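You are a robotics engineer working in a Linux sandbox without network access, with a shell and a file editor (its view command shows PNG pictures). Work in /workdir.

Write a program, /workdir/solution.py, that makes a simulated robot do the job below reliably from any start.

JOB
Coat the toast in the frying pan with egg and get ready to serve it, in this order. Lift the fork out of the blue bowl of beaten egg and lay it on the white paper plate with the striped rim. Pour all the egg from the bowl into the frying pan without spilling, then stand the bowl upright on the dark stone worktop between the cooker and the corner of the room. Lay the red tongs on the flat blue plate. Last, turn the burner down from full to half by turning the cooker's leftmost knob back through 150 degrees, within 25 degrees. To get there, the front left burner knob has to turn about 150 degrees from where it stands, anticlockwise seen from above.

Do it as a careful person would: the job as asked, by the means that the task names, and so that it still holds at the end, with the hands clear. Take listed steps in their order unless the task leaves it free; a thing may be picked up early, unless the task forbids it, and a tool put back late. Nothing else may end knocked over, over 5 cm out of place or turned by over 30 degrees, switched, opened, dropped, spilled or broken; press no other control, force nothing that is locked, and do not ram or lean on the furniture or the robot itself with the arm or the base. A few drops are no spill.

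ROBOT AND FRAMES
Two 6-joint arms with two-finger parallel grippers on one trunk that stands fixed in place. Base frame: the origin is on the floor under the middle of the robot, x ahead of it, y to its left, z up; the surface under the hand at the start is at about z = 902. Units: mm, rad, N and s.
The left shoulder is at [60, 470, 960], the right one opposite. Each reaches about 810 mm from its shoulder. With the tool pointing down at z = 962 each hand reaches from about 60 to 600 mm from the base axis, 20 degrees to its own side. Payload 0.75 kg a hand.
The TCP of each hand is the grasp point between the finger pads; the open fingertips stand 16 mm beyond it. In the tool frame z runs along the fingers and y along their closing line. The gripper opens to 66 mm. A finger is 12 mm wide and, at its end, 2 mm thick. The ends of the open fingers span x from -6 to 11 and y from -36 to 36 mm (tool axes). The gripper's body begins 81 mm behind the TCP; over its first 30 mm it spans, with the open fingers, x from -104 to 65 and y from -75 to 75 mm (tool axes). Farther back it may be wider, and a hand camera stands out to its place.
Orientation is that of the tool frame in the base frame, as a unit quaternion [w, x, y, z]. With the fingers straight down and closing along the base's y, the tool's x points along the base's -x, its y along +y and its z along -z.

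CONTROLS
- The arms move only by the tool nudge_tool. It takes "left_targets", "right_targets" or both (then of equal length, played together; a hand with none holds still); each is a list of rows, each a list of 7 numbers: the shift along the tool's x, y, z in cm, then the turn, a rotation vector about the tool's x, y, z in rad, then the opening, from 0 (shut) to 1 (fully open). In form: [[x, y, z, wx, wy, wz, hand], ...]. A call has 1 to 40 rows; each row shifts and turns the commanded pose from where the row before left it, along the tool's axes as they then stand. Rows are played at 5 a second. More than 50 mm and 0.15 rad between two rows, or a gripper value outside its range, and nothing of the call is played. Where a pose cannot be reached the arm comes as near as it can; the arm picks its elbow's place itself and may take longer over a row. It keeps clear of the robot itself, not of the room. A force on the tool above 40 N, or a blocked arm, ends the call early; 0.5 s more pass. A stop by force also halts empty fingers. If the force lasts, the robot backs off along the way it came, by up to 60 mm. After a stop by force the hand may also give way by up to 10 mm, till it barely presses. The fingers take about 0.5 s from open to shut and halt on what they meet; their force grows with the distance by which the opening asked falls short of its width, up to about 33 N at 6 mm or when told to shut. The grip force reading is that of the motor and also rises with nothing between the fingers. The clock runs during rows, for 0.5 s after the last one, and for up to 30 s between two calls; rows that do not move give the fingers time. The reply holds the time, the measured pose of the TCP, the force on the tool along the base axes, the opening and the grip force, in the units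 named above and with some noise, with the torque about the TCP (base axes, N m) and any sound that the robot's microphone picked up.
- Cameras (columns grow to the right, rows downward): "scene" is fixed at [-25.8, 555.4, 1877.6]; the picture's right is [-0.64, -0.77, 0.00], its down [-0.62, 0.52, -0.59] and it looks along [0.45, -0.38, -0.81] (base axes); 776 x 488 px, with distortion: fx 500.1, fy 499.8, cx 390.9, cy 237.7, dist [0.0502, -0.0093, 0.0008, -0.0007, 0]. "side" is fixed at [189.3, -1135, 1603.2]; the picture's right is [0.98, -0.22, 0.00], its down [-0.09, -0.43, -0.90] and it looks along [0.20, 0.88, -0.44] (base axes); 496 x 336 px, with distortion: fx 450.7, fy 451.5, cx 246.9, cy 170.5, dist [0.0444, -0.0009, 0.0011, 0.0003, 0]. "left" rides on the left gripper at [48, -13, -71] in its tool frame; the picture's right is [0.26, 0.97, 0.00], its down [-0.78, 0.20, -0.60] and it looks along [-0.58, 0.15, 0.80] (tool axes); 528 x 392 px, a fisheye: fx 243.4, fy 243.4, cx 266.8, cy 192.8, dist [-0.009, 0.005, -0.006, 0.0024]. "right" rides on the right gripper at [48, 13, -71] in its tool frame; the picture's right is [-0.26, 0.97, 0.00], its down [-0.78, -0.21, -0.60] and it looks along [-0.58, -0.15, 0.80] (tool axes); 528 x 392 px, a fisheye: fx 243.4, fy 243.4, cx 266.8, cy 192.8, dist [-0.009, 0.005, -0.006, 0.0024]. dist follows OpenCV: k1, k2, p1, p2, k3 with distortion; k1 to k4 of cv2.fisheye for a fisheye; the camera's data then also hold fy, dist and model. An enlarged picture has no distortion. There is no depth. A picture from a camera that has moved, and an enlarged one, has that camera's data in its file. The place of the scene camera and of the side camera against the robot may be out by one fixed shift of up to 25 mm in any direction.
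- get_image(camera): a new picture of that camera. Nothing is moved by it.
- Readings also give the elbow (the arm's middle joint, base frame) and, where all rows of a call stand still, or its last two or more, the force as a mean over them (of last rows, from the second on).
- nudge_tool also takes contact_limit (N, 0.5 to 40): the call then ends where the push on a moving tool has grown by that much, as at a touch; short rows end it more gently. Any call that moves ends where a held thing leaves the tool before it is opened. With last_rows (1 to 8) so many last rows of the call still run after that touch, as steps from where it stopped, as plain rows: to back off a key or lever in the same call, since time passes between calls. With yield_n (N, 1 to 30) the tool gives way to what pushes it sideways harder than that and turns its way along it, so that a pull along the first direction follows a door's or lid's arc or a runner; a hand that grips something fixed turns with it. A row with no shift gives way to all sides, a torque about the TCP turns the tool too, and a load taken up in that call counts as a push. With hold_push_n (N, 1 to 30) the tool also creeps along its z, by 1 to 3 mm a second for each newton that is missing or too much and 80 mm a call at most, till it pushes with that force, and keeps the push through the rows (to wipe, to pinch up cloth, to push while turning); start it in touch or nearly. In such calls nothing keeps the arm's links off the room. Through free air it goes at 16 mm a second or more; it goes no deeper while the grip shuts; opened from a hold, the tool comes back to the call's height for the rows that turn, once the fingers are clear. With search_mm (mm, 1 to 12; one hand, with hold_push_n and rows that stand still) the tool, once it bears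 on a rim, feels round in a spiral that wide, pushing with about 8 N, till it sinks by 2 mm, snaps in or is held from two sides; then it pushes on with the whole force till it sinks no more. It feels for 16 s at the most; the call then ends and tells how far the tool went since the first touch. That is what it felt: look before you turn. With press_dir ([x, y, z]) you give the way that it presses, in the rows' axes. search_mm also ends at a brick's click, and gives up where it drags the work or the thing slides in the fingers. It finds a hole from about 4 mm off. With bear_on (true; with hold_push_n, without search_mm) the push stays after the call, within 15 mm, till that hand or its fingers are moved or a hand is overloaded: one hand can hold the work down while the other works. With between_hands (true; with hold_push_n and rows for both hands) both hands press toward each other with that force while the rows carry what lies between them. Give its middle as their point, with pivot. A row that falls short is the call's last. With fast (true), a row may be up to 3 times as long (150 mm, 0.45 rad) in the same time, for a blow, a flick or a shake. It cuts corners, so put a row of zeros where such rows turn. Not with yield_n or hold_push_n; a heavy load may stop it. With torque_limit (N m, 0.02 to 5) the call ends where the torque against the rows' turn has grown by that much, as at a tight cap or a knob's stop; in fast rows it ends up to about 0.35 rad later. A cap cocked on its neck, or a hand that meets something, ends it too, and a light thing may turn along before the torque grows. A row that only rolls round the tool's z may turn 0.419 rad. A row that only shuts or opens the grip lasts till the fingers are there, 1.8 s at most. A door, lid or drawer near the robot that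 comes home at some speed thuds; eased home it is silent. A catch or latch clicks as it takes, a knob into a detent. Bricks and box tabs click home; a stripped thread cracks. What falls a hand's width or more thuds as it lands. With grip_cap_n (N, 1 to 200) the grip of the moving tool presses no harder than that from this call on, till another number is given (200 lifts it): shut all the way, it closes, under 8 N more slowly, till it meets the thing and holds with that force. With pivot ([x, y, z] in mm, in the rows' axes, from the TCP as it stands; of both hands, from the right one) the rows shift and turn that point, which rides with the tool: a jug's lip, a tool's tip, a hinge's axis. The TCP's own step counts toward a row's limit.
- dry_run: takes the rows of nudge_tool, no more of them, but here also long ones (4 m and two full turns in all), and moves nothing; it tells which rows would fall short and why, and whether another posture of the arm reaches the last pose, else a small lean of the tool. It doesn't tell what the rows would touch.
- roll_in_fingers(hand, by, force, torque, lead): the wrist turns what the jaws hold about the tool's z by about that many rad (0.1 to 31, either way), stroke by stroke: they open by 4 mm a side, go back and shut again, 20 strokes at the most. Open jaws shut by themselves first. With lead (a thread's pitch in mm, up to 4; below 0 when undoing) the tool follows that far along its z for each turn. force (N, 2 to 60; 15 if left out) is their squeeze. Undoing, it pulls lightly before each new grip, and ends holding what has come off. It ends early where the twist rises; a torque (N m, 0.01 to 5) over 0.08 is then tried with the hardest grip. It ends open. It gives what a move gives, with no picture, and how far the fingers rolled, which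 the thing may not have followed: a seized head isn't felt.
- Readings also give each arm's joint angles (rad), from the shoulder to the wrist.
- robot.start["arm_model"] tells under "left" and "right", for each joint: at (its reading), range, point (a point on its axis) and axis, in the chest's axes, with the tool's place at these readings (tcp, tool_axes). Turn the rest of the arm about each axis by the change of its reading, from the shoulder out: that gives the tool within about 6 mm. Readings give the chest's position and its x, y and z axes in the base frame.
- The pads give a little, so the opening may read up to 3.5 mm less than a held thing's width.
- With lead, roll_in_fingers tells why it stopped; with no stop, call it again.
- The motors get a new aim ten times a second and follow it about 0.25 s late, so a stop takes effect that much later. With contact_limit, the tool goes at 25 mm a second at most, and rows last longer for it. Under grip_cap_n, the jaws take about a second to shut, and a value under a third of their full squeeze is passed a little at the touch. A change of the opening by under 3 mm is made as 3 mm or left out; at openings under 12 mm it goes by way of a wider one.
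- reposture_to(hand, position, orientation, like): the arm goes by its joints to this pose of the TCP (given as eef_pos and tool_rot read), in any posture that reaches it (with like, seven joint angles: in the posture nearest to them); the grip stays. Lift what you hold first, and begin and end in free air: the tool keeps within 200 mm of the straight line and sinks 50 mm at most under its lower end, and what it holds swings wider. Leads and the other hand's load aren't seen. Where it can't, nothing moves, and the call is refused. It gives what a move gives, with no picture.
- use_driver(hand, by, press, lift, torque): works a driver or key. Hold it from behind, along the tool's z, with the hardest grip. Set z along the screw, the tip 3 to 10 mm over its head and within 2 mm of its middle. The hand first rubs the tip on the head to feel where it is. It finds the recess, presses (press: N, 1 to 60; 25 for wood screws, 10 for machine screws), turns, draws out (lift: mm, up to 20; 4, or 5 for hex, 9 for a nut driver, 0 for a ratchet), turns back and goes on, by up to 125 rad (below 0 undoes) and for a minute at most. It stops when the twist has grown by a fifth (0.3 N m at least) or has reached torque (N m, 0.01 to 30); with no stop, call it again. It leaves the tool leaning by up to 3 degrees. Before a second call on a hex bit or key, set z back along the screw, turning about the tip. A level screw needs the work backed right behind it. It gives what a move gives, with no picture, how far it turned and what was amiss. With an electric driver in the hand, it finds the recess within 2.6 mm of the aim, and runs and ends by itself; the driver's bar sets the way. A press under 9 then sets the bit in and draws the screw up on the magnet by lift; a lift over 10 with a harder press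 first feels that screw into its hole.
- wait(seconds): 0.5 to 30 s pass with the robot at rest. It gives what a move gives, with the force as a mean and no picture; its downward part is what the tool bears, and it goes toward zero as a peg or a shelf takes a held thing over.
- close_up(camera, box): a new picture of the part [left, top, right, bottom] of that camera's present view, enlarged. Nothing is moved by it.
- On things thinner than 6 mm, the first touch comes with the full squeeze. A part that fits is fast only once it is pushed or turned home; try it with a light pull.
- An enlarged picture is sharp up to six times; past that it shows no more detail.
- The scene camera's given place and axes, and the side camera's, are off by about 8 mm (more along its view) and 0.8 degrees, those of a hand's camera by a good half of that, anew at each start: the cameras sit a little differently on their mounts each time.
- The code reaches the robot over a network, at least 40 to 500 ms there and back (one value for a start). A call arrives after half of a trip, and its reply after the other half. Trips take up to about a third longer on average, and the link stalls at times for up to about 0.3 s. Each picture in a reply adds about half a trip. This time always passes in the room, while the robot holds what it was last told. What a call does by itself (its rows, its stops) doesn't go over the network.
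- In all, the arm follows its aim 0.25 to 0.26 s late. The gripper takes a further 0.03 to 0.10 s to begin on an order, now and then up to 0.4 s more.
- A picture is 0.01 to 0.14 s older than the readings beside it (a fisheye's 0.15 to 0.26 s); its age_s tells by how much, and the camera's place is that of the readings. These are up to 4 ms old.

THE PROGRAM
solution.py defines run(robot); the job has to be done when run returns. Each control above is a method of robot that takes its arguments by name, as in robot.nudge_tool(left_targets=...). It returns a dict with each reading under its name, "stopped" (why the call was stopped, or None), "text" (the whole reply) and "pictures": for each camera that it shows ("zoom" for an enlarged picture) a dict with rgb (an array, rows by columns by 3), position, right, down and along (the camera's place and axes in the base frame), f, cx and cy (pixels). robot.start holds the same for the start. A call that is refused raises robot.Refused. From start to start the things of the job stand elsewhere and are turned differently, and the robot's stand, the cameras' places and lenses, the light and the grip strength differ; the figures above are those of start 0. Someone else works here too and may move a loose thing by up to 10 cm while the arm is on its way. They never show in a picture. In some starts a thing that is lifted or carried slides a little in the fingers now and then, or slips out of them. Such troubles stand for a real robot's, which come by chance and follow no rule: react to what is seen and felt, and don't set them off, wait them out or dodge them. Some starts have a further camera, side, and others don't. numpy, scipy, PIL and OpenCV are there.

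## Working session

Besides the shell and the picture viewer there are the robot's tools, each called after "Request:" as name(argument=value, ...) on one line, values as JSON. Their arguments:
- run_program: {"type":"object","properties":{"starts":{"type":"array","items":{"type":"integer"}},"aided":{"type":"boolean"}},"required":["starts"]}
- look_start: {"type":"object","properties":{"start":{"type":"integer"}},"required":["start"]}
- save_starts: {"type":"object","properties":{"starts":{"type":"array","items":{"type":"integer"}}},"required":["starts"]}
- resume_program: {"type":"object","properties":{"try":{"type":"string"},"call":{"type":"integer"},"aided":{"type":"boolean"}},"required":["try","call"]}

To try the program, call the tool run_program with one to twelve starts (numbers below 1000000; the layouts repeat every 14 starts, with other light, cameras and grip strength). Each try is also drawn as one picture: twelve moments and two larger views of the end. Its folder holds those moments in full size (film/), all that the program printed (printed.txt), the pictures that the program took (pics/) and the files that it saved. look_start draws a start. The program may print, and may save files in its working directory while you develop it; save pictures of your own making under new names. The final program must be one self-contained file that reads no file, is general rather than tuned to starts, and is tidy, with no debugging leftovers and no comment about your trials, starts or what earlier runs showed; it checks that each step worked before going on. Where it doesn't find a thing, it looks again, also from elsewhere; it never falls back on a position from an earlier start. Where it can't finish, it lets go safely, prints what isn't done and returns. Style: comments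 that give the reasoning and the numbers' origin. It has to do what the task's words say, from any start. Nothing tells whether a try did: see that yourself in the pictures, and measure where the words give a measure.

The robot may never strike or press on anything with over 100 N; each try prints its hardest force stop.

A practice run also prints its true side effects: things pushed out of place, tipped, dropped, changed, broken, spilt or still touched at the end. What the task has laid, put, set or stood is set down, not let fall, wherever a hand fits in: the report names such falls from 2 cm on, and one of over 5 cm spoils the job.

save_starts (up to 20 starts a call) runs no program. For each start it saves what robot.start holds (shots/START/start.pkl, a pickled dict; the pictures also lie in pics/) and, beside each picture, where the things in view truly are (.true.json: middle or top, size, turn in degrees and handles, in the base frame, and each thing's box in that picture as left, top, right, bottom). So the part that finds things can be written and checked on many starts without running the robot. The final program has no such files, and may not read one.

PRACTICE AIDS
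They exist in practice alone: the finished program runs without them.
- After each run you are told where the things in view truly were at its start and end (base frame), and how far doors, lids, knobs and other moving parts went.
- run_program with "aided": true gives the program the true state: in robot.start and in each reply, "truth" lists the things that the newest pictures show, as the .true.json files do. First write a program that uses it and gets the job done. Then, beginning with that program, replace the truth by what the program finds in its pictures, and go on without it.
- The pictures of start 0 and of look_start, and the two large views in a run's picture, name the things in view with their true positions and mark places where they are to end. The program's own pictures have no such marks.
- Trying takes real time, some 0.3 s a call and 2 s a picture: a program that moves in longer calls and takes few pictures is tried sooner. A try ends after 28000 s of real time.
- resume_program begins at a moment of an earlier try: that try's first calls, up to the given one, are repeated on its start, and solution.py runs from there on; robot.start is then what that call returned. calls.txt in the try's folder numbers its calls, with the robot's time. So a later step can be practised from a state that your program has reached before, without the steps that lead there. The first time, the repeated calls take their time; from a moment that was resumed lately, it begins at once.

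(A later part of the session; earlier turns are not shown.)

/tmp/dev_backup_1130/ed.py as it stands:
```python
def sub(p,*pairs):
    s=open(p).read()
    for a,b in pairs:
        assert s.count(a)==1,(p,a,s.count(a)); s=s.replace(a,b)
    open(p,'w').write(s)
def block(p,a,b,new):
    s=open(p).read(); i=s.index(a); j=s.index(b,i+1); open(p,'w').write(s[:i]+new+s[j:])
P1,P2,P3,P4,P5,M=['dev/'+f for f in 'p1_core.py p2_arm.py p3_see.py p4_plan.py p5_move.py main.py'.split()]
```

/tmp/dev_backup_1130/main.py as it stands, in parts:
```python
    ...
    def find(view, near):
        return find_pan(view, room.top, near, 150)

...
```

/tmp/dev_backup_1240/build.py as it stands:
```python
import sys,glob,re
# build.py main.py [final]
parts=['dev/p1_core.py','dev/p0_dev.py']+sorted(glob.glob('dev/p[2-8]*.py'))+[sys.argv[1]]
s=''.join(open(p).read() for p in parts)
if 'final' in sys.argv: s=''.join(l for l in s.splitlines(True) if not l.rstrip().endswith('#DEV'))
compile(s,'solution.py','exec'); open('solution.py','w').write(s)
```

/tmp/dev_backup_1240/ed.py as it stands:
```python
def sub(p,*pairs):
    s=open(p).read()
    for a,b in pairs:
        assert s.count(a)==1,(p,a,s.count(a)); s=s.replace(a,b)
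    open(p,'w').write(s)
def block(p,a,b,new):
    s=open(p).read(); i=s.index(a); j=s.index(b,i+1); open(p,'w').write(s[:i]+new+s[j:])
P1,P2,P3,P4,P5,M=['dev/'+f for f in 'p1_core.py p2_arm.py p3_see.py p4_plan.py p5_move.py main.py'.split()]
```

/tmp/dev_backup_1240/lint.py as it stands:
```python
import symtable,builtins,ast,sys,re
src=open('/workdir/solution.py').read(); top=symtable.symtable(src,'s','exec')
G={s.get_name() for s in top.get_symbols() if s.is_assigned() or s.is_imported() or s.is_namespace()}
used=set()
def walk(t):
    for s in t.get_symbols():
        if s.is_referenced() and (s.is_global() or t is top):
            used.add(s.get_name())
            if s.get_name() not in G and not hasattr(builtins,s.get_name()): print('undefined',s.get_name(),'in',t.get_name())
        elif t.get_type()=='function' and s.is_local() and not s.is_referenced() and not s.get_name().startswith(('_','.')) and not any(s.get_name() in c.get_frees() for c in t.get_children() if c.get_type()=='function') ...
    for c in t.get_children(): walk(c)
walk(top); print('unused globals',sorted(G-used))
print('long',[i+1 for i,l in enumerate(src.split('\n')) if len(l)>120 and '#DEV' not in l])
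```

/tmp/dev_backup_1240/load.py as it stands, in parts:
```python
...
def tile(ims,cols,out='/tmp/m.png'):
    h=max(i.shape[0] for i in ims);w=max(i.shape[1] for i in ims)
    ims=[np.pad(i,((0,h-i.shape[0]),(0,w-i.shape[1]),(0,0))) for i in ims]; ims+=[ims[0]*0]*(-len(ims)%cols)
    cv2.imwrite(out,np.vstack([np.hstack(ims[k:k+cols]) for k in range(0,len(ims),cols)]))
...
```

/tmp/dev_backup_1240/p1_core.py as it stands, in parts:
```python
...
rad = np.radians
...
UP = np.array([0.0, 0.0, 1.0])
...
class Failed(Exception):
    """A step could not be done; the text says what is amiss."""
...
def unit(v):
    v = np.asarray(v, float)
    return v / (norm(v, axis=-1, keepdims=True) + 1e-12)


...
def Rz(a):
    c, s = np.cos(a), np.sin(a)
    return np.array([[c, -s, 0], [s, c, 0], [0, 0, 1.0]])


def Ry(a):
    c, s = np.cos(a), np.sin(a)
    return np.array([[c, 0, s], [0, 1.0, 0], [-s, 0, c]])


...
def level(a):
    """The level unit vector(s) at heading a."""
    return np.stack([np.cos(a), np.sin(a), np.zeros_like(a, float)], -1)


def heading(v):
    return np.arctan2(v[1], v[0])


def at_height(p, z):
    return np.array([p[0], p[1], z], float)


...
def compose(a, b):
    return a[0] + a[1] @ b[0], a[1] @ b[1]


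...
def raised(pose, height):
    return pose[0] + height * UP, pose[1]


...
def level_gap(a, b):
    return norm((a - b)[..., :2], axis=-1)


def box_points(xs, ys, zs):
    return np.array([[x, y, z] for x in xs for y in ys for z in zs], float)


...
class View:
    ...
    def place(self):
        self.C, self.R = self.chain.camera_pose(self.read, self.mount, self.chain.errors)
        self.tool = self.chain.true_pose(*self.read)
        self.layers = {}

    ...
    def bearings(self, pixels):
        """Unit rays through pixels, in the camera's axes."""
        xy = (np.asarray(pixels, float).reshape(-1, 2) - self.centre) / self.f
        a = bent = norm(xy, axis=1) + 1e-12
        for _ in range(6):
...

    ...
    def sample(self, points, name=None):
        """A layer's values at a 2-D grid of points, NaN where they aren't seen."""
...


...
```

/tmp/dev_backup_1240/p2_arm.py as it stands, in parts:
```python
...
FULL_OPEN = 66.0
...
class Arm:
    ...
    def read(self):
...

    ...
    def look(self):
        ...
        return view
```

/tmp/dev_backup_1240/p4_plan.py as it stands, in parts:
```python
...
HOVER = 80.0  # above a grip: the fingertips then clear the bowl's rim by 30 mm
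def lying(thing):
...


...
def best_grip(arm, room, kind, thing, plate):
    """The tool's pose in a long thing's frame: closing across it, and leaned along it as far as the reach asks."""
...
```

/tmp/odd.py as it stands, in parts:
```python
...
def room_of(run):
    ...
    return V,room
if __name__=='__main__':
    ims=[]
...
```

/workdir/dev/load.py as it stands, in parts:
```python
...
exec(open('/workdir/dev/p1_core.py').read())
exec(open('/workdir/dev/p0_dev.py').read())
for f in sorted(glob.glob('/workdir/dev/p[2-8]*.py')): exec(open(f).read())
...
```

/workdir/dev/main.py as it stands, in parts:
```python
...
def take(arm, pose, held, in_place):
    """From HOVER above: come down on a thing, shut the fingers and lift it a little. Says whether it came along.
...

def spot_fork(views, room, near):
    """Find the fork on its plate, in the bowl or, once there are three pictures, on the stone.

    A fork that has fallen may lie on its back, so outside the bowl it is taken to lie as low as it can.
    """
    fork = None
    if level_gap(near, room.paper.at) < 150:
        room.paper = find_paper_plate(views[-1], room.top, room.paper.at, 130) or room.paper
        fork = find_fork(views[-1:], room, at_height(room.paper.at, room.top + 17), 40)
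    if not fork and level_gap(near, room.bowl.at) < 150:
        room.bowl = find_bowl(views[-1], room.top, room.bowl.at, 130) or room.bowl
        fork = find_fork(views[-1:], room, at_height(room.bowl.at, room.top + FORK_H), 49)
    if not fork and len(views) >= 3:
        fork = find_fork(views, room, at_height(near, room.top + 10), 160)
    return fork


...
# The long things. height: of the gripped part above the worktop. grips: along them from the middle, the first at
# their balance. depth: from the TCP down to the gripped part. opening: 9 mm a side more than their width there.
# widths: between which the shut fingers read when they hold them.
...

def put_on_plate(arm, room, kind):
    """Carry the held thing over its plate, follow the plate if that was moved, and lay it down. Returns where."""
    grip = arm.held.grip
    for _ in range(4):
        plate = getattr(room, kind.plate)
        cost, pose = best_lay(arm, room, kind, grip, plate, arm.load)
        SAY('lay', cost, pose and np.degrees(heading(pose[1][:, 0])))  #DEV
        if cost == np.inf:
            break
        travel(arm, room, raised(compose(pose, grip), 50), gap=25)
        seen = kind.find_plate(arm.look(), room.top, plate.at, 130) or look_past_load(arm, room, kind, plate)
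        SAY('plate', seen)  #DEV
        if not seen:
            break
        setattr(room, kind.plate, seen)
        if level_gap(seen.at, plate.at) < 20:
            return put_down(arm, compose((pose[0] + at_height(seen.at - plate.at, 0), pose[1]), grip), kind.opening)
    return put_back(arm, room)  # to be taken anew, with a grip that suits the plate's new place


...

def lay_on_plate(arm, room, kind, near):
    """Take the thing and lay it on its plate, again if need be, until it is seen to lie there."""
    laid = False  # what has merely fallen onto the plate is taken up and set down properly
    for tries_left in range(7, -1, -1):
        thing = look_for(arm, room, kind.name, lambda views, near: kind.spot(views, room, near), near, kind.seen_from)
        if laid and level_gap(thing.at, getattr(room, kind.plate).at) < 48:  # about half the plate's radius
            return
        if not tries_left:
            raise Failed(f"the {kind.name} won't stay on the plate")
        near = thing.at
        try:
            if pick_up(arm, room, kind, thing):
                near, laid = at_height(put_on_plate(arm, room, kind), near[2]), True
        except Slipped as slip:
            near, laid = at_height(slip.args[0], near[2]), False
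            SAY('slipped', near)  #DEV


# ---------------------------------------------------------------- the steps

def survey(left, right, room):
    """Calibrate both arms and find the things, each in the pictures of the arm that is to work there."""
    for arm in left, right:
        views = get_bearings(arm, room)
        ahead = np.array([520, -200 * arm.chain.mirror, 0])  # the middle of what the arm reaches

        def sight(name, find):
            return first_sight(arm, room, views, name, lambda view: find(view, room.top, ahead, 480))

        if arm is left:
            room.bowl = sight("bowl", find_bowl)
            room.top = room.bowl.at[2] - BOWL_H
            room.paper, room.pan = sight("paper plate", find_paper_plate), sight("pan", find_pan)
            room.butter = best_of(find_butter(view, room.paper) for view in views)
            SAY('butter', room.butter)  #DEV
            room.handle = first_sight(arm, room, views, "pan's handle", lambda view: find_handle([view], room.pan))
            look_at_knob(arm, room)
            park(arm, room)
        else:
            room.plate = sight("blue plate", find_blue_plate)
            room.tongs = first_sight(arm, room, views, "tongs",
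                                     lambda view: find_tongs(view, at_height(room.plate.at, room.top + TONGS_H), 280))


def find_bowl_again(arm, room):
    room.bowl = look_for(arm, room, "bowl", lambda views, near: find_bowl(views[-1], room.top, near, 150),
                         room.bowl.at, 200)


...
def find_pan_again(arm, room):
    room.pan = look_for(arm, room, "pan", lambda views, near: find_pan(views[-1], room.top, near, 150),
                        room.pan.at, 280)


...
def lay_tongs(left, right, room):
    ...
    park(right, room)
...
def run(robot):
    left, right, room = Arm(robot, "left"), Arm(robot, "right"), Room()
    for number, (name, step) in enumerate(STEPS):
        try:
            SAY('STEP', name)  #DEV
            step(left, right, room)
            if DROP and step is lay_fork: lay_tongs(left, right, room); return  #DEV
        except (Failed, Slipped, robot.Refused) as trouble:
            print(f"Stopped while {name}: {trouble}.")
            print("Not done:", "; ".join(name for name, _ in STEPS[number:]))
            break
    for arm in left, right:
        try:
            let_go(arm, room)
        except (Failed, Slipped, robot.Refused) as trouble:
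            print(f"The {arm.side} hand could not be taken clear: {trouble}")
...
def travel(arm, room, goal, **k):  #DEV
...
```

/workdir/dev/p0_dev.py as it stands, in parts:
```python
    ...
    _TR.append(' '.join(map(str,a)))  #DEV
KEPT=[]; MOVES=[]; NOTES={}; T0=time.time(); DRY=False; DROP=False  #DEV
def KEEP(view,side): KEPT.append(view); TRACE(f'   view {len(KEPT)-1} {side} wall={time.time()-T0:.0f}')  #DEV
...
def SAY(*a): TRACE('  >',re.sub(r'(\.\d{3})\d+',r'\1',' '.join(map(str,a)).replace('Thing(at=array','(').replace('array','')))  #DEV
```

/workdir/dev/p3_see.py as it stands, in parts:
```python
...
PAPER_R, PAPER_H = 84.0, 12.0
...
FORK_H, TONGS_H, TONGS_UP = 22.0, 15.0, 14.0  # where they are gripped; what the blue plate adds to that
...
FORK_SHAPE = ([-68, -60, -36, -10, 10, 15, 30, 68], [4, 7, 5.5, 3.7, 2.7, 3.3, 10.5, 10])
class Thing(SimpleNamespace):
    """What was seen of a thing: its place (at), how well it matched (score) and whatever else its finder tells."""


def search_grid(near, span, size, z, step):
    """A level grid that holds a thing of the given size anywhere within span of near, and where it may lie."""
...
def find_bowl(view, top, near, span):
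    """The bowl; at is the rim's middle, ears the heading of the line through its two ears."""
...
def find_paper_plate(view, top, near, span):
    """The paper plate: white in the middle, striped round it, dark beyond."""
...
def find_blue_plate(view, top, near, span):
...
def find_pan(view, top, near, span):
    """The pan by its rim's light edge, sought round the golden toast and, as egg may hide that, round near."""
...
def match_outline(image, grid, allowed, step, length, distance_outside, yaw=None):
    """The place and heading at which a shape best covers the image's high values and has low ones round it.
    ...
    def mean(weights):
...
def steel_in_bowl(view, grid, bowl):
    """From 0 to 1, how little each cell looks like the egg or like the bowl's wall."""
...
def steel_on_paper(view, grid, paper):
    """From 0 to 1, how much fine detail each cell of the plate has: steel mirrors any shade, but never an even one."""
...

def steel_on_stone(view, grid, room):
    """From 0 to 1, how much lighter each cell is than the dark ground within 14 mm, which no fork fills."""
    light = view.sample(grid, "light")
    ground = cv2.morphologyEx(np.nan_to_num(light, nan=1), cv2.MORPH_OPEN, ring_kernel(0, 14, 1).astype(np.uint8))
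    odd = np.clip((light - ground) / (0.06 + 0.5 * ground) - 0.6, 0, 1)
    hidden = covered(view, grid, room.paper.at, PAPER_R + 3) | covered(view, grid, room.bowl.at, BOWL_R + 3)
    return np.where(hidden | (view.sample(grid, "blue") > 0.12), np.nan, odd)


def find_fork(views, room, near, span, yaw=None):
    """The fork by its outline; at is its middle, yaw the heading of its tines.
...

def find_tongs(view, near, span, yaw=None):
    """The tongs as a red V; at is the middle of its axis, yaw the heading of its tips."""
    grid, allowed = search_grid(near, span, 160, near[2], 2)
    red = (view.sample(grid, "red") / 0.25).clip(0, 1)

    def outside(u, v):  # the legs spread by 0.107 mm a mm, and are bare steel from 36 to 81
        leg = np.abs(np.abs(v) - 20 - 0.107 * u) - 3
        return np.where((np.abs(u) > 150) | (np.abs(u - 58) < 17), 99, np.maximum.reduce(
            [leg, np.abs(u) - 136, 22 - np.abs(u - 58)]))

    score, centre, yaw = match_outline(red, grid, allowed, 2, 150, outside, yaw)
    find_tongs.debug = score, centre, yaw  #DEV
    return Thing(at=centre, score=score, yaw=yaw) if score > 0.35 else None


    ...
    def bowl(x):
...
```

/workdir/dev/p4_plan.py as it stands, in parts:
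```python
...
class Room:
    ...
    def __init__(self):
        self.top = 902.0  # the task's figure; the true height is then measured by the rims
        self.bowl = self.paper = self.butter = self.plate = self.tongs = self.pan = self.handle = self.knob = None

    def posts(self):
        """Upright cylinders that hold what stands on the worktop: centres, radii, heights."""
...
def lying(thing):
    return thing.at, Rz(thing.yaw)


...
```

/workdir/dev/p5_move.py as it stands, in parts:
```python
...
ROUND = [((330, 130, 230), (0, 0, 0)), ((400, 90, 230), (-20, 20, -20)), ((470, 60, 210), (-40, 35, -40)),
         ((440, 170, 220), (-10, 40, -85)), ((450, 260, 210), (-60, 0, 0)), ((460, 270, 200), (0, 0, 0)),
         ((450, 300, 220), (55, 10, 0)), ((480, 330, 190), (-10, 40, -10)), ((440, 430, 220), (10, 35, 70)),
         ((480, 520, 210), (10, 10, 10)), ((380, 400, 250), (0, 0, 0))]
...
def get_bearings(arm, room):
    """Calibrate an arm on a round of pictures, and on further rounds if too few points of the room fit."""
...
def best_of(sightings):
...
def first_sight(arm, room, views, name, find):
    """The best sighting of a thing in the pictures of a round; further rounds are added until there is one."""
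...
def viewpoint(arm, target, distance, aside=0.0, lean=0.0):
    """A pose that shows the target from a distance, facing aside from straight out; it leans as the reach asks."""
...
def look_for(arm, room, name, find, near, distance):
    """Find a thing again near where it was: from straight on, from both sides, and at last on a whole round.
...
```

```bash
cd /workdir && cp -r dev /tmp/dev_backup_1400 && cat > /tmp/e.py <<'EOF'
exec(open('dev/ed.py').read())
block(P5,'def look_for(','def look_at_knob','''def look_for(arm, room, name, find, near, distance):
    """Find a thing again near where it was: from straight on, from both sides, and at last on a whole round.

    find gets the pictures taken so far, the newest last, and the place to search round. A thing that turns up over
    40 mm away was seen from the side, and less exactly, so the hand goes over it and looks again, up to twice.
    """
    arm.opening, views, misses, sightings = FULL_OPEN, [], 0, 0
    while True:
        farther, aside = [(0, 0.0), (50, 0.7), (50, -0.7)][misses]
        travel(arm, room, viewpoint(arm, near, distance + farther, aside))
        views.append(arm.look())
        thing = find(views, near)
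        SAY(name, thing, find_fork.all if name == 'fork' else '')  #DEV
        if thing and (level_gap(thing.at, near) < 40 or sightings >= 2):
            return thing
        if not thing and misses == 2:
            if sightings > 2:
                raise Failed(f"the {name} is not to be seen from close by")
            thing = first_sight(arm, room, [], name, lambda view: find([view], near))
        near, misses, sightings = (thing.at, 0, sightings + 1) if thing else (near, misses + 1, sightings)


''')
EOF
python3 /tmp/e.py && python3 dev/build.py dev/main.py && grep -n "fork" runs/017_start30/trace.txt | cut -c1-260; cat dev/p1_core.py | sed -n 150,300p
```

```text
59:  > STEP laying the fork on the paper plate
65:  > fork (([512.3, 266.3, 937.6]), score=0.834, yaw=6.161) [(0.83, ([512.3, 266.3, 937.6]), 353)]
88:  > fork (([484.1, 471.5, 932.6]), score=0.518, yaw=2.391) [(0.81, ([511.3, 266.3, 937.6]), 354), (0.79, ([511.3, 266.3, 937.6]), 354), (0.52, ([484.1, 471.5, 932.6]), 137)]
91:  > fork (([446.8, 500.6, 932.6]), score=0.606, yaw=5.497) [(0.79, ([511.3, 266.3, 937.6]), 354), (0.52, ([484.1, 471.5, 932.6]), 137), (0.61, ([446.8, 500.6, 932.6]), 315)]
94:  > fork (([482.1, 475.4, 932.6]), score=0.519, yaw=2.426) [(0.52, ([484.1, 471.5, 932.6]), 137), (0.61, ([446.8, 500.6, 932.6]), 315), (0.52, ([482.1, 475.4, 932.6]), 139)]
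97:  > fork (([433.6, 514.5, 932.6]), score=0.548, yaw=5.550) [(0.61, ([446.8, 500.6, 932.6]), 315), (0.52, ([482.1, 475.4, 932.6]), 139), (0.55, ([433.6, 514.5, 932.6]), 318)]
100:  > fork (([482. , 479.6, 932.6]), score=0.530, yaw=2.495) [(0.52, ([482.1, 475.4, 932.6]), 139), (0.55, ([433.6, 514.5, 932.6]), 318), (0.53, ([482. , 479.6, 932.6]), 143)]
103:  > fork (([433.7, 513.7, 932.6]), score=0.588, yaw=5.567) [(0.55, ([433.6, 514.5, 932.6]), 318), (0.53, ([482. , 479.6, 932.6]), 143), (0.59, ([433.7, 513.7, 932.6]), 319)]
106:  > fork (([482.1, 473.6, 932.6]), score=0.515, yaw=2.391) [(0.53, ([482. , 479.6, 932.6]), 143), (0.59, ([433.7, 513.7, 932.6]), 319), (0.52, ([482.1, 473.6, 932.6]), 137)]
    def inverse(self, p, R):
        """The joint angles with the elbow up and the wrist bent down; out of reach, those of the straight arm."""
        w = p - R[:, 2] * HAND - self.shoulder
        bend = np.arccos(np.clip((w @ w - UPPER_LEN ** 2 - FOREARM ** 2) / (2 * UPPER_LEN * FOREARM), -1, 1))
        lift = np.arctan2(np.hypot(w[0], w[1]), w[2]) - np.arctan2(FOREARM * np.sin(bend),
                                                                   UPPER_LEN + FOREARM * np.cos(bend))
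        M = (Rz(heading(w)) @ Ry(lift + bend)).T @ R
        m = self.mirror
        return np.array([m * heading(w), lift - UPPER_BEND, bend + UPPER_BEND, m * np.arctan2(M[1, 2], M[0, 2]),
                         np.arccos(np.clip(M[2, 2], -1, 1)), m * np.arctan2(M[2, 1], -M[2, 0])])

    def joint_error(self, q, errors):
        p, R, elbow, wrist = self.forward(q)
        lever = level(self.mirror * q[0]) @ ((p + wrist) / 2 - elbow)
        return errors[:6] + SAG * lever

    def adopt(self, errors):
        """Pictures leave a shift of the whole arm open. It is chosen so that the fingertips are read rightly in a
        plain pose ahead of the shoulder, which brings both arms into one frame within a few mm."""
        self.errors, self.shift = errors, np.zeros(3)
        plain = self.shoulder + [340, 0, 40]
        self.shift = plain - self.true_pose(plain, DOWN)[0]

    def true_pose(self, p, R, errors=None):
        """Where the tool is when it is read at (p, R)."""
        q = self.inverse(p, R)
        p, R = self.forward(q + self.joint_error(q, self.errors if errors is None else errors))[:2]
        return p + self.shift, R

    def readings(self, p, R):
        """The joint angles that are read when the tool is truly at (p, R)."""
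        q = self.inverse(p - self.shift, R)
        return q - self.joint_error(q, self.errors)

    def camera_pose(self, read, mount, errors):
        p, R = self.true_pose(*read, errors)
        return p + R @ (mount[0] + errors[6:9]), R @ turn(errors[9:]) @ mount[1]

    def margin(self, p, R):
        """How comfortably a true pose is reached: mm of spare stretch, or of joint travel at the hand's length."""
        q = self.readings(p, R)
        spare = np.minimum(q - self.limits[:, 0], self.limits[:, 1] - q)[[0, 1, 3, 4, 5]].min()
        straight_wrist = q[4] - 0.15  # there the two rolling joints would have to flip
        return min(UPPER_LEN + FOREARM - self.stretch(p - self.shift, R), HAND * min(spare, straight_wrist))

    def passes_end(self, poses):
        """Whether the last joint would have to pass its end to go through these closely spaced poses."""
        return np.abs(np.diff([self.readings(*pose)[5] for pose in poses])).max() > np.pi

    def way_margin(self, a, b):
        """The least margin on the straight way between two poses."""
        way = [between(a, b, s) for s in np.linspace(0, 1, 7)]
        return -np.inf if self.passes_end(way) else min(self.margin(*pose) for pose in way[1:-1])


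# ---------------------------------------------------------------- pictures

# Shares of a colour in the whole brightness, so that they hold in any light; the 40 tames the grain in the dark.
COLOURS = {
    "blue": lambda r, g, b: (b - r) / (r + g + b + 40),
    "deep blue": lambda r, g, b: np.clip((b - r) / (r + g + b + 40), 0, 0.15),  # shading on blue then makes no edge
    "yellow": lambda r, g, b: (np.minimum(r, g) - b) / (r + g + b + 40),
    "golden": lambda r, g, b: np.minimum(r - b, 3 * (r - g) - 1.5 * (g - b)) / (r + g + b + 100),  # toast, wood
    "red": lambda r, g, b: (r - np.maximum(g, b)) / (r + g + b + 40),
    "white": lambda r, g, b: np.minimum(np.minimum(r, g), b) / 255,
    "light": lambda r, g, b: (r + g + b) / 765,
    "r+g": lambda r, g, b: (r + g) / 510,
    "b-r": lambda r, g, b: (b - r) / 255,
}

# One finger as four cross-sections (tool axes, y from its inner face), measured in pictures, plus 2 mm all round.
FINGER = np.array([[[x, y, z] for x in xs for y in ys] for z, xs, ys in [
    (18, (-7, 11), (-2, 5)), (0, (-12, 17), (-2, 12)), (-45, (-27, 34), (1, 29)), (-78, (-22, 32), (4, 34))]], float)


class View:
    """A hand camera's fisheye picture with the camera's pose (C, R), which follows the arm's calibration."""

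    def __init__(self, picture, chain, read, opening):
        self.rgb = np.ascontiguousarray(picture["rgb"])
        self.f = np.array([picture["f"], picture["fy"]], float)
        self.centre = np.array([picture["cx"], picture["cy"]], float)
        self.dist = np.r_[picture["dist"][::-1], 1]
        axes = Rotation.from_matrix(np.array([picture[k] for k in ("right", "down", "along")]).T).as_matrix()
        self.chain, self.read, self.opening = chain, read, opening
        self.mount = compose(invert(read), (np.array(picture["position"], float), axes))
        self.place()

    def place(self):
        self.C, self.R = self.chain.camera_pose(self.read, self.mount, self.chain.errors)
        self.tool = self.chain.true_pose(*self.read)
        self.layers = {}

    def layer(self, name):
        """One of the COLOURS as an image, with NaN where the fingers or the lens's black corners hide the room."""
        if name not in self.layers:
            image = COLOURS[name](*self.rgb.astype(np.float32).transpose(2, 0, 1))
            self.layers[name] = np.where(self.hidden(), np.float32("nan"), image)
        return self.layers[name]

    def hidden(self):
        if "hidden" not in self.layers:
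            rows, columns = np.indices(self.rgb.shape[:2])
            mask = (np.hypot(columns - self.centre[0], rows - self.centre[1]) > 1.08 * self.f[0]).astype(np.uint8)
            for side in (-1, 1):
                corners = placed(self.tool, (FINGER + [0, self.opening / 2, 0]) * [1, side, 1])
                # Straight edges bend in a fisheye, so the finger is filled in as many thin slices.
                steps = np.linspace(0, len(corners) - 1, 25)
                slices = [corners[int(s)] + s % 1 * (corners[int(np.ceil(s))] - corners[int(s)]) for s in steps]
                for pair in zip(slices, slices[1:]):
                    pixels = np.clip(self.project(np.vstack(pair)), -3000, 3000).astype(np.int32)
                    cv2.fillConvexPoly(mask, cv2.convexHull(pixels), 1)
            self.layers["hidden"] = mask > 0
        return self.layers["hidden"]

    def bearings(self, pixels):
        """Unit rays through pixels, in the camera's axes."""
        xy = (np.asarray(pixels, float).reshape(-1, 2) - self.centre) / self.f
        a = bent = norm(xy, axis=1) + 1e-12
        for _ in range(6):
            a = bent / np.polyval(self.dist, a * a)
        return np.c_[xy * (np.sin(a) / bent)[:, None], np.cos(a)]

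    def project(self, points):
        c = (points - self.C) @ self.R
        r = norm(c[..., :2], axis=-1, keepdims=True) + 1e-12
        a = np.minimum(np.arctan2(r, c[..., 2:]), 1.5)
        return c[..., :2] * a * np.polyval(self.dist, a * a) / r * self.f + self.centre

    def sample(self, points, name=None):
        """A layer's values at a 2-D grid of points, NaN where they aren't seen."""
        uv = self.project(points).astype(np.float32)
        if name is None: return cv2.remap(self.rgb, uv[..., 0], uv[..., 1], cv2.INTER_LINEAR)  #DEV
        return cv2.remap(self.layer(name), uv[..., 0], uv[..., 1], cv2.INTER_LINEAR, borderValue=float("nan"))


# ---------------------------------------------------------------- calibration

def feature_tracks(views):
    """Points of the room seen in three views or more, as lists of (view number, bearing)."""
    sift = cv2.SIFT_create(nfeatures=1500, contrastThreshold=0.012, enable_precise_upscale=True)
    found = []
    for view in views:
        keys, desc = sift.detectAndCompute(cv2.cvtColor(view.rgb, cv2.COLOR_RGB2GRAY), None)
        if desc is None:
            keys, desc = [], np.zeros((0, 128), np.float32)
        pixels = np.array([k.pt for k in keys]).reshape(-1, 2)
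        found.append((pixels, view.bearings(pixels), np.sqrt(desc / (desc.sum(1, keepdims=True) + 1e-6))))
    parent = {}

    def root(node):
```

```bash
cd /workdir && cat > /tmp/e.py <<'EOF'
exec(open('dev/ed.py').read())
block(P3,'def steel_on_stone(','def find_tongs','''def find_fork(view, room, near, span, yaw=None):
    """The fork by its outline, in the bowl or on its plate; at is its middle, yaw the heading of its tines."""
    grid, allowed = search_grid(near, span, 80, near[2], 1)
    if level_gap(near, room.bowl.at) < level_gap(near, room.paper.at):
        steel, first, last, least = steel_in_bowl(view, grid, room.bowl), -34, 44, 0.55  # both ends are sunk in egg
    else:
        steel, first, last, least = steel_on_paper(view, grid, room.paper), -66, 64, 0.3

    def outside(u, v):
        return np.where((u < first) | (u > last), 99, np.abs(v) - np.interp(u, *FORK_SHAPE))

    score, centre, tines = match_outline(steel, grid, allowed, 1, 78, outside, yaw)
    find_fork.debug = score, centre, tines; find_fork.all = getattr(find_fork, 'all', [])[-2:] + [(round(score, 2), centre, round(np.degrees(tines)))]; find_fork.map = steel  #DEV
    return Thing(at=centre, score=score, yaw=tines) if score > least else None


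def stray_steel(view, earlier, room):
    """From 0 to 1 for each pixel: steel in the bowl, and elsewhere the change since a picture from the same place."""
    rows, columns = np.indices(view.rgb.shape[:2])
    rays = view.bearings(np.dstack([columns, rows])).reshape(*rows.shape, 3) @ view.R.T
    ground = view.C + rays * (room.top + 15 - view.C[2]) / np.minimum(rays[..., 2:], -0.1)
    now, before = (ndimage.gaussian_filter(v.sample(ground, "light"), 0.7) for v in (view, earlier))
    low, high = ndimage.minimum_filter(before, 5), ndimage.maximum_filter(before, 5)  # the two fit within 2 pixels
    change = np.maximum(now - high, low - now) / (0.04 + 0.1 * before) - 0.3
    in_bowl = steel_in_bowl(view, ground, room.bowl)
    return np.where(np.isnan(in_bowl), change.clip(0, 1), in_bowl).astype(np.float32)


def find_fallen_fork(views, earlier, room, near):
    """The fork in any pose, from pictures taken all round it; pitch is how steeply it falls towards its tines.

    Each point in space is rated by the share of pictures that show stray steel there. Lamps' streaks move with the
    camera and so fade out; the fork stays as a straight bar, which is sought by ever finer random trials.
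    """
    corner, step = at_height(near - 200, room.top), 2.0
    space = corner + step * np.indices((200, 200, 45)).reshape(3, 200, -1).transpose(1, 2, 0)
    for view, before in zip(views, earlier):
        view.layers["steel"] = stray_steel(view, before, room)
    votes = np.array([view.sample(space, "steel") for view in views])
    share = (np.nansum(votes, 0) / np.maximum(np.isfinite(votes).sum(0), 4)).reshape(200, 200, 45)
    along, chance = np.linspace(-64, 64, 33), np.random.default_rng(0)

    def beside(bars, gap):  # a bar is its middle and its direction; gives the shares along both its sides
        line = bars[:, None, :3] + along[:, None] * unit(bars[:, None, 3:])
        aside = gap * unit(np.cross(UP, bars[:, None, 3:]))
        return np.array([ndimage.map_coordinates(share, ((line + s * aside - corner) / step).T, order=1).T
                         for s in (-1, 1)])

    def rating(bars):  # the middle counts most, which centres the bar on what shows of it
        return np.average(beside(bars, 1.5).mean(0) - beside(bars, 15).max(0), 1, 1 - (along / 75) ** 2)

    ridge = (share - ndimage.uniform_filter(share, (15, 15, 1))).ravel()
    a, b = space.reshape(-1, 3)[chance.choice(ridge.argsort()[-2000:], (2, 20000))]
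    bars = np.c_[(a + b) / 2, 60 * unit(b - a + 1e-3)][level_gap(a, b) > 20 + np.abs(a - b)[:, 2]]
    for spread in 8, 8, 4, 4, 2, 1:
        bars = bars[rating(bars).argsort()[-20:]]
        bars = np.vstack([bars, np.repeat(bars, 200, 0) + spread * chance.normal(size=(200 * len(bars), 6))])
    bar, score = bars[rating(bars).argmax()], rating(bars).max()
    way = unit(bar[3:]) * np.sign(beside(bar[None], 8).sum(0)[0] @ along + 1e-9)  # the tines are the broad end
    find_fallen_fork.debug = share, bar, way, score  #DEV
    return Thing(at=bar[:3], yaw=heading(way), pitch=-np.arcsin(way[2]), score=score) if score > 0.2 else None


''')
sub(P3,('''    """What was seen of a thing: its place (at), how well it matched (score) and whatever else its finder tells."""
''','''    """What was seen of a thing: its place (at), how well it matched (score) and whatever else its finder tells."""
    pitch = None  # of a long thing; measured only when it has fallen
'''))
sub(P4,("    return thing.at, Rz(thing.yaw)\n","    return thing.at, Rz(thing.yaw) @ Ry(thing.pitch or 0)\n"),
 ("        self.bowl = self.paper = self.butter = self.plate = self.tongs = self.pan = self.handle = self.knob = None\n",
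  "        self.bowl = self.paper = self.butter = self.plate = self.tongs = self.pan = self.handle = self.knob = None\n        self.first_views = []  # the left hand's first round\n"))
sub(P5,('''    find gets the pictures taken so far, the newest last, and the place to search round. A thing that turns up over
    40 mm away was seen from the side, and less exactly, so the hand goes over it and looks again, up to twice.
''','''    find gets a picture and the place to search round. A thing that turns up over 40 mm away was seen from the side,
    and less exactly, so the hand goes over it and looks again, up to twice.
'''),
("    arm.opening, views, misses, sightings = FULL_OPEN, [], 0, 0","    arm.opening, misses, sightings = FULL_OPEN, 0, 0"),
("        views.append(arm.look())\n        thing = find(views, near)\n","        thing = find(arm.look(), near)\n"),
("lambda view: find([view], near))","lambda view: find(view, near))"))
block(M,'def spot_fork(','def put_on_plate','''def seek_fork(arm, room, near, fallen):
    """Find the fork as it usually lies, in the bowl or on its plate; or, if it has fallen, wherever and however."""
    def spot(view, near):
        if level_gap(near, room.paper.at) < level_gap(near, room.bowl.at):
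            room.paper = find_paper_plate(view, room.top, room.paper.at, 130) or room.paper
            return find_fork(view, room, at_height(room.paper.at, room.top + 17), 40)
        room.bowl = find_bowl(view, room.top, room.bowl.at, 130) or room.bowl
        return find_fork(view, room, at_height(room.bowl.at, room.top + FORK_H), 49)

    if not fallen:
        with suppress(Failed):
            return look_for(arm, room, "fork", spot, near, 190)
    arm.opening, views = FULL_OPEN, []
    for earlier in room.first_views:
        travel(arm, room, earlier.tool, speed=200, spin=0.7)
        views.append(arm.look())
    room.bowl = best_of(find_bowl(view, room.top, room.bowl.at, 130) for view in views) or room.bowl
    fork = find_fallen_fork(views, room.first_views, room, near)
    SAY('fallen fork', near, fork, find_fallen_fork.debug[1:], [t for t in views[-1].truth or [] if 'fork' in str(t)])  #DEV
    if not fork:
        return look_for(arm, room, "fork", spot, near, 190)
    # On its back its neck is as low as the ground, which the fingertips may just touch; a plate or bowl adds 5 mm.
    in_dish = min(level_gap(fork.at, dish.at) for dish in (room.bowl, room.paper)) < PAPER_R
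    fork.at[2] = max(fork.at[2], room.top + 10 + 5 * in_dish)
    return fork


def seek_tongs(arm, room, near, fallen):
    """Find the tongs on their plate, or else on the cooker; fallen or not, they lie flat."""
    def spot(view, near):
        tongs = None
        if level_gap(near, room.plate.at) < 150:
            room.plate = find_blue_plate(view, room.top, room.plate.at, 130) or room.plate
            tongs = find_tongs(view, at_height(room.plate.at, room.top + TONGS_H + TONGS_UP), 60)
        return tongs or find_tongs(view, at_height(near, room.top + TONGS_H), 160)

    return look_for(arm, room, "tongs", spot, near, 270)


# The long things.
# height: of the gripped part above the worktop. grips: along them from the middle, the first at their balance.
# depth: from the TCP down to the gripped part. opening: at least 9 mm a side more than their width there.
# widths: between which the shut fingers read when they hold them.
# on_plate: their pose there, from the plate's middle. The tongs span their plate's rim. The fork would slide off
# its plate's slope, so it lies with the tines on the floor and the handle on the rim.
FORK = SimpleNamespace(
    name="fork", seek=seek_fork, find=find_fork, plate="paper", find_plate=find_paper_plate,
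    height=FORK_H, grips=[0], depth=5.0, opening=34.0, widths=(1, 24), on_plate=(np.array([-17.0, 0, 6]), Ry(rad(4))),
    points=np.array([[u, s * np.interp(u, *FORK_SHAPE), -28] for u in range(-68, 69, 17) for s in (-1, 1)]))
TONGS = SimpleNamespace(
    name="tongs", seek=seek_tongs, find=lambda view, room, *where: find_tongs(view, *where),
    plate="plate", find_plate=find_blue_plate,
    height=TONGS_H, grips=[-30, -55, -80], depth=8.0, opening=58.0, widths=(7, 40), on_plate=(TONGS_UP * UP, np.eye(3)),
    points=box_points(range(-140, 141, 40), (-25, 25), [-15]))


def pick_up(arm, room, kind, thing):
    """Take a long thing, unless it is no longer where it was seen; says whether it did."""
    def in_place(view):
        if thing.pitch is not None:  # one picture doesn't tell a fallen fork; the fingers' opening will
            return True
        now = kind.find(view, room, thing.at, 30, thing.yaw)
        SAY('in place', now)  #DEV
        # The fingers hide one end, so these pictures tell the place across the thing better than along it.
        return now and abs((now.at - thing.at) @ level(thing.yaw + np.pi / 2)) < 7

    grip = best_grip(arm, room, kind, thing, getattr(room, kind.plate))
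    SAY('grip', grip[0])  #DEV
    pose = compose(lying(thing), grip)
    travel(arm, room, raised(pose, HOVER), gap=25)
    return take(arm, pose, Thing(grip=grip, points=kind.points, opening=kind.opening, widths=kind.widths), in_place)


''')
block(M,'def lay_on_plate(','# ---------------------------------------------------------------- the steps','''def lay_on_plate(arm, room, kind, near):
    """Take the thing and lay it on its plate, again if need be, until it is seen to lie there."""
    laid = fallen = False  # what has merely fallen onto the plate is taken up and set down properly
    for tries_left in range(7, -1, -1):
        thing = kind.seek(arm, room, near, fallen)
        if laid and level_gap(thing.at, getattr(room, kind.plate).at) < 48:  # about half the plate's radius
            return
        if not tries_left:
            raise Failed(f"the {kind.name} won't stay on the plate")
        near = thing.at
        try:
            if pick_up(arm, room, kind, thing):
                near, laid, fallen = at_height(put_on_plate(arm, room, kind), near[2]), True, False
        except Slipped as slip:
            near, laid, fallen = at_height(slip.args[0], near[2]), False, True
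            SAY('slipped', near)  #DEV


''')
sub(M,("lambda views, near: find_bowl(views[-1], room.top, near, 150),\n                         room.bowl.at, 200)","lambda view, near: find_bowl(view, room.top, near, 150), room.bowl.at, 200)"),
("lambda views, near: find_pan(views[-1], room.top, near, 150),\n                        room.pan.at, 280)","lambda view, near: find_pan(view, room.top, near, 150), room.pan.at, 280)"),
("""            room.bowl = sight("bowl", find_bowl)
""","""            room.bowl, room.first_views = sight("bowl", find_bowl), views[:len(ROUND)]
"""),
("    for arm in left, right:\n        views = get_bearings(arm, room)\n","    for arm in left, right:\n        if DROP == 'fork' and arm is right: break  #DEV\n        views = get_bearings(arm, room)\n"),
("if DROP and step is lay_fork: lay_tongs(left, right, room); return  #DEV","if DROP and step is lay_fork: return DROP == 'fork' or lay_tongs(left, right, room)  #DEV"))
sub('dev/p0_dev.py',("DROP=False","DROP='fork'"))
EOF
python3 /tmp/e.py; sed -n 1,40p dev/p1_core.py; grep -n "def unit" -A4 dev/p1_core.py; grep -n "def level_gap" -A4 dev/p1_core.py;  grep -n "def at_height" -A4 dev/p1_core.py
```

```text
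"""Coat the toast with egg and get ready to serve it.

The arms' readings are off by some degrees, so the program first looks round with both hand cameras and
works out the joints' zero errors from those pictures. From then on it knows where its fingers and cameras
truly are, finds each thing anew just before it reaches for it, and checks each step by eye or by feel.
Lengths are in mm, in the base frame; angles are in rad unless they go through rad().
"""
from types import SimpleNamespace

import cv2
import numpy as np
import scipy.sparse as sparse
from scipy import ndimage
from scipy.optimize import least_squares
from scipy.sparse.linalg import spsolve
from scipy.spatial import cKDTree
from scipy.spatial.transform import Rotation

rad = np.radians
norm = np.linalg.norm
UP = np.array([0.0, 0.0, 1.0])
DOWN = np.diag([-1.0, 1.0, -1.0])  # the tool pointing down, closing along y


class Failed(Exception):
    """A step could not be done; the text says what is amiss."""


class Slipped(Exception):
    """The shut fingers hold nothing any more; the argument is where the thing's middle last was."""


# ---------------------------------------------------------------- geometry

def unit(v):
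    v = np.asarray(v, float)
    return v / (norm(v, axis=-1, keepdims=True) + 1e-12)


def turn(vector):
35:def unit(v):
36-    v = np.asarray(v, float)
37-    return v / (norm(v, axis=-1, keepdims=True) + 1e-12)
38-
39-
108:def level_gap(a, b):
109-    return norm((a - b)[..., :2], axis=-1)
110-
111-
112-def box_points(xs, ys, zs):
72:def at_height(p, z):
73-    return np.array([p[0], p[1], z], float)
74-
75-
76-def tool_down(yaw=0.0, lean=0.0, lean_to=0.0):
```

```bash
cd /workdir && cat > /tmp/e.py <<'EOF'
exec(open('dev/ed.py').read())
sub(P1,("from types import SimpleNamespace\n","from contextlib import suppress\nfrom types import SimpleNamespace\n"))
sub(M,("opening=34.0, widths=(1, 24)","opening=30.0, widths=(1, 24)"),("opening: at least 9 mm","opening: 9 mm"))
EOF
python3 /tmp/e.py; python3 dev/build.py dev/main.py; python3 dev/lint.py; cat > /tmp/t5.py <<'EOF'
exec(open('/tmp/odd.py').read().split("if __name__")[0])
V,room=room_of('017_start30'); t=time.time()
f=find_fallen_fork(V[:11],V[:11],room,room.bowl.at); print(f,find_fallen_fork.debug[1:],time.time()-t)
ims=[]
for v in V[:11]:
    o=v.layers['steel']; im=np.repeat((np.nan_to_num(o)*255).astype(np.uint8)[...,None],3,2); im[np.isnan(o)]=(120,0,0); ims.append(cv2.addWeighted(im,0.7,v.rgb[...,::-1].copy(),0.3,0))
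s=find_fallen_fork.debug[0].max(2); ims.append(cv2.resize(np.repeat((s*255).astype(np.uint8)[...,None],3,2),(392,392)))
tile([cv2.resize(i,None,fx=0.7,fy=0.7) for i in ims],4)
EOF
python3 /tmp/t5.py
```

```text
unused local ys in box_points
unused local zs in box_points
unused local R in joint_error
unused local self in passes_end
unused local a in way_margin
unused local b in way_margin
unused local b in lambda
unused local g in lambda
unused local line in beside
unused local aside in beside
unused local lip_at in pours_for
unused local line in best_turn
unused local contact in best_turn
unused local p in genexpr
unused local R in genexpr
unused local fallen in seek_tongs
unused local room in lambda
unused local right in lay_fork
unused local right in stand_bowl
unused local left in lay_tongs
unused local right in turn_knob
unused globals ['ys', 'z']
long []
Thing(at=array([515.9, 265.7, 934.9]), yaw=-0.06459517667529498, pitch=-0.0009863954552781094, score=0.5658998436691511) (array([515.9, 265.7, 934.9, -64.1,   4.1,  -0.1]), array([ 1. , -0.1,  0. ]), 0.5658998436691511) 3.7806577682495117
```

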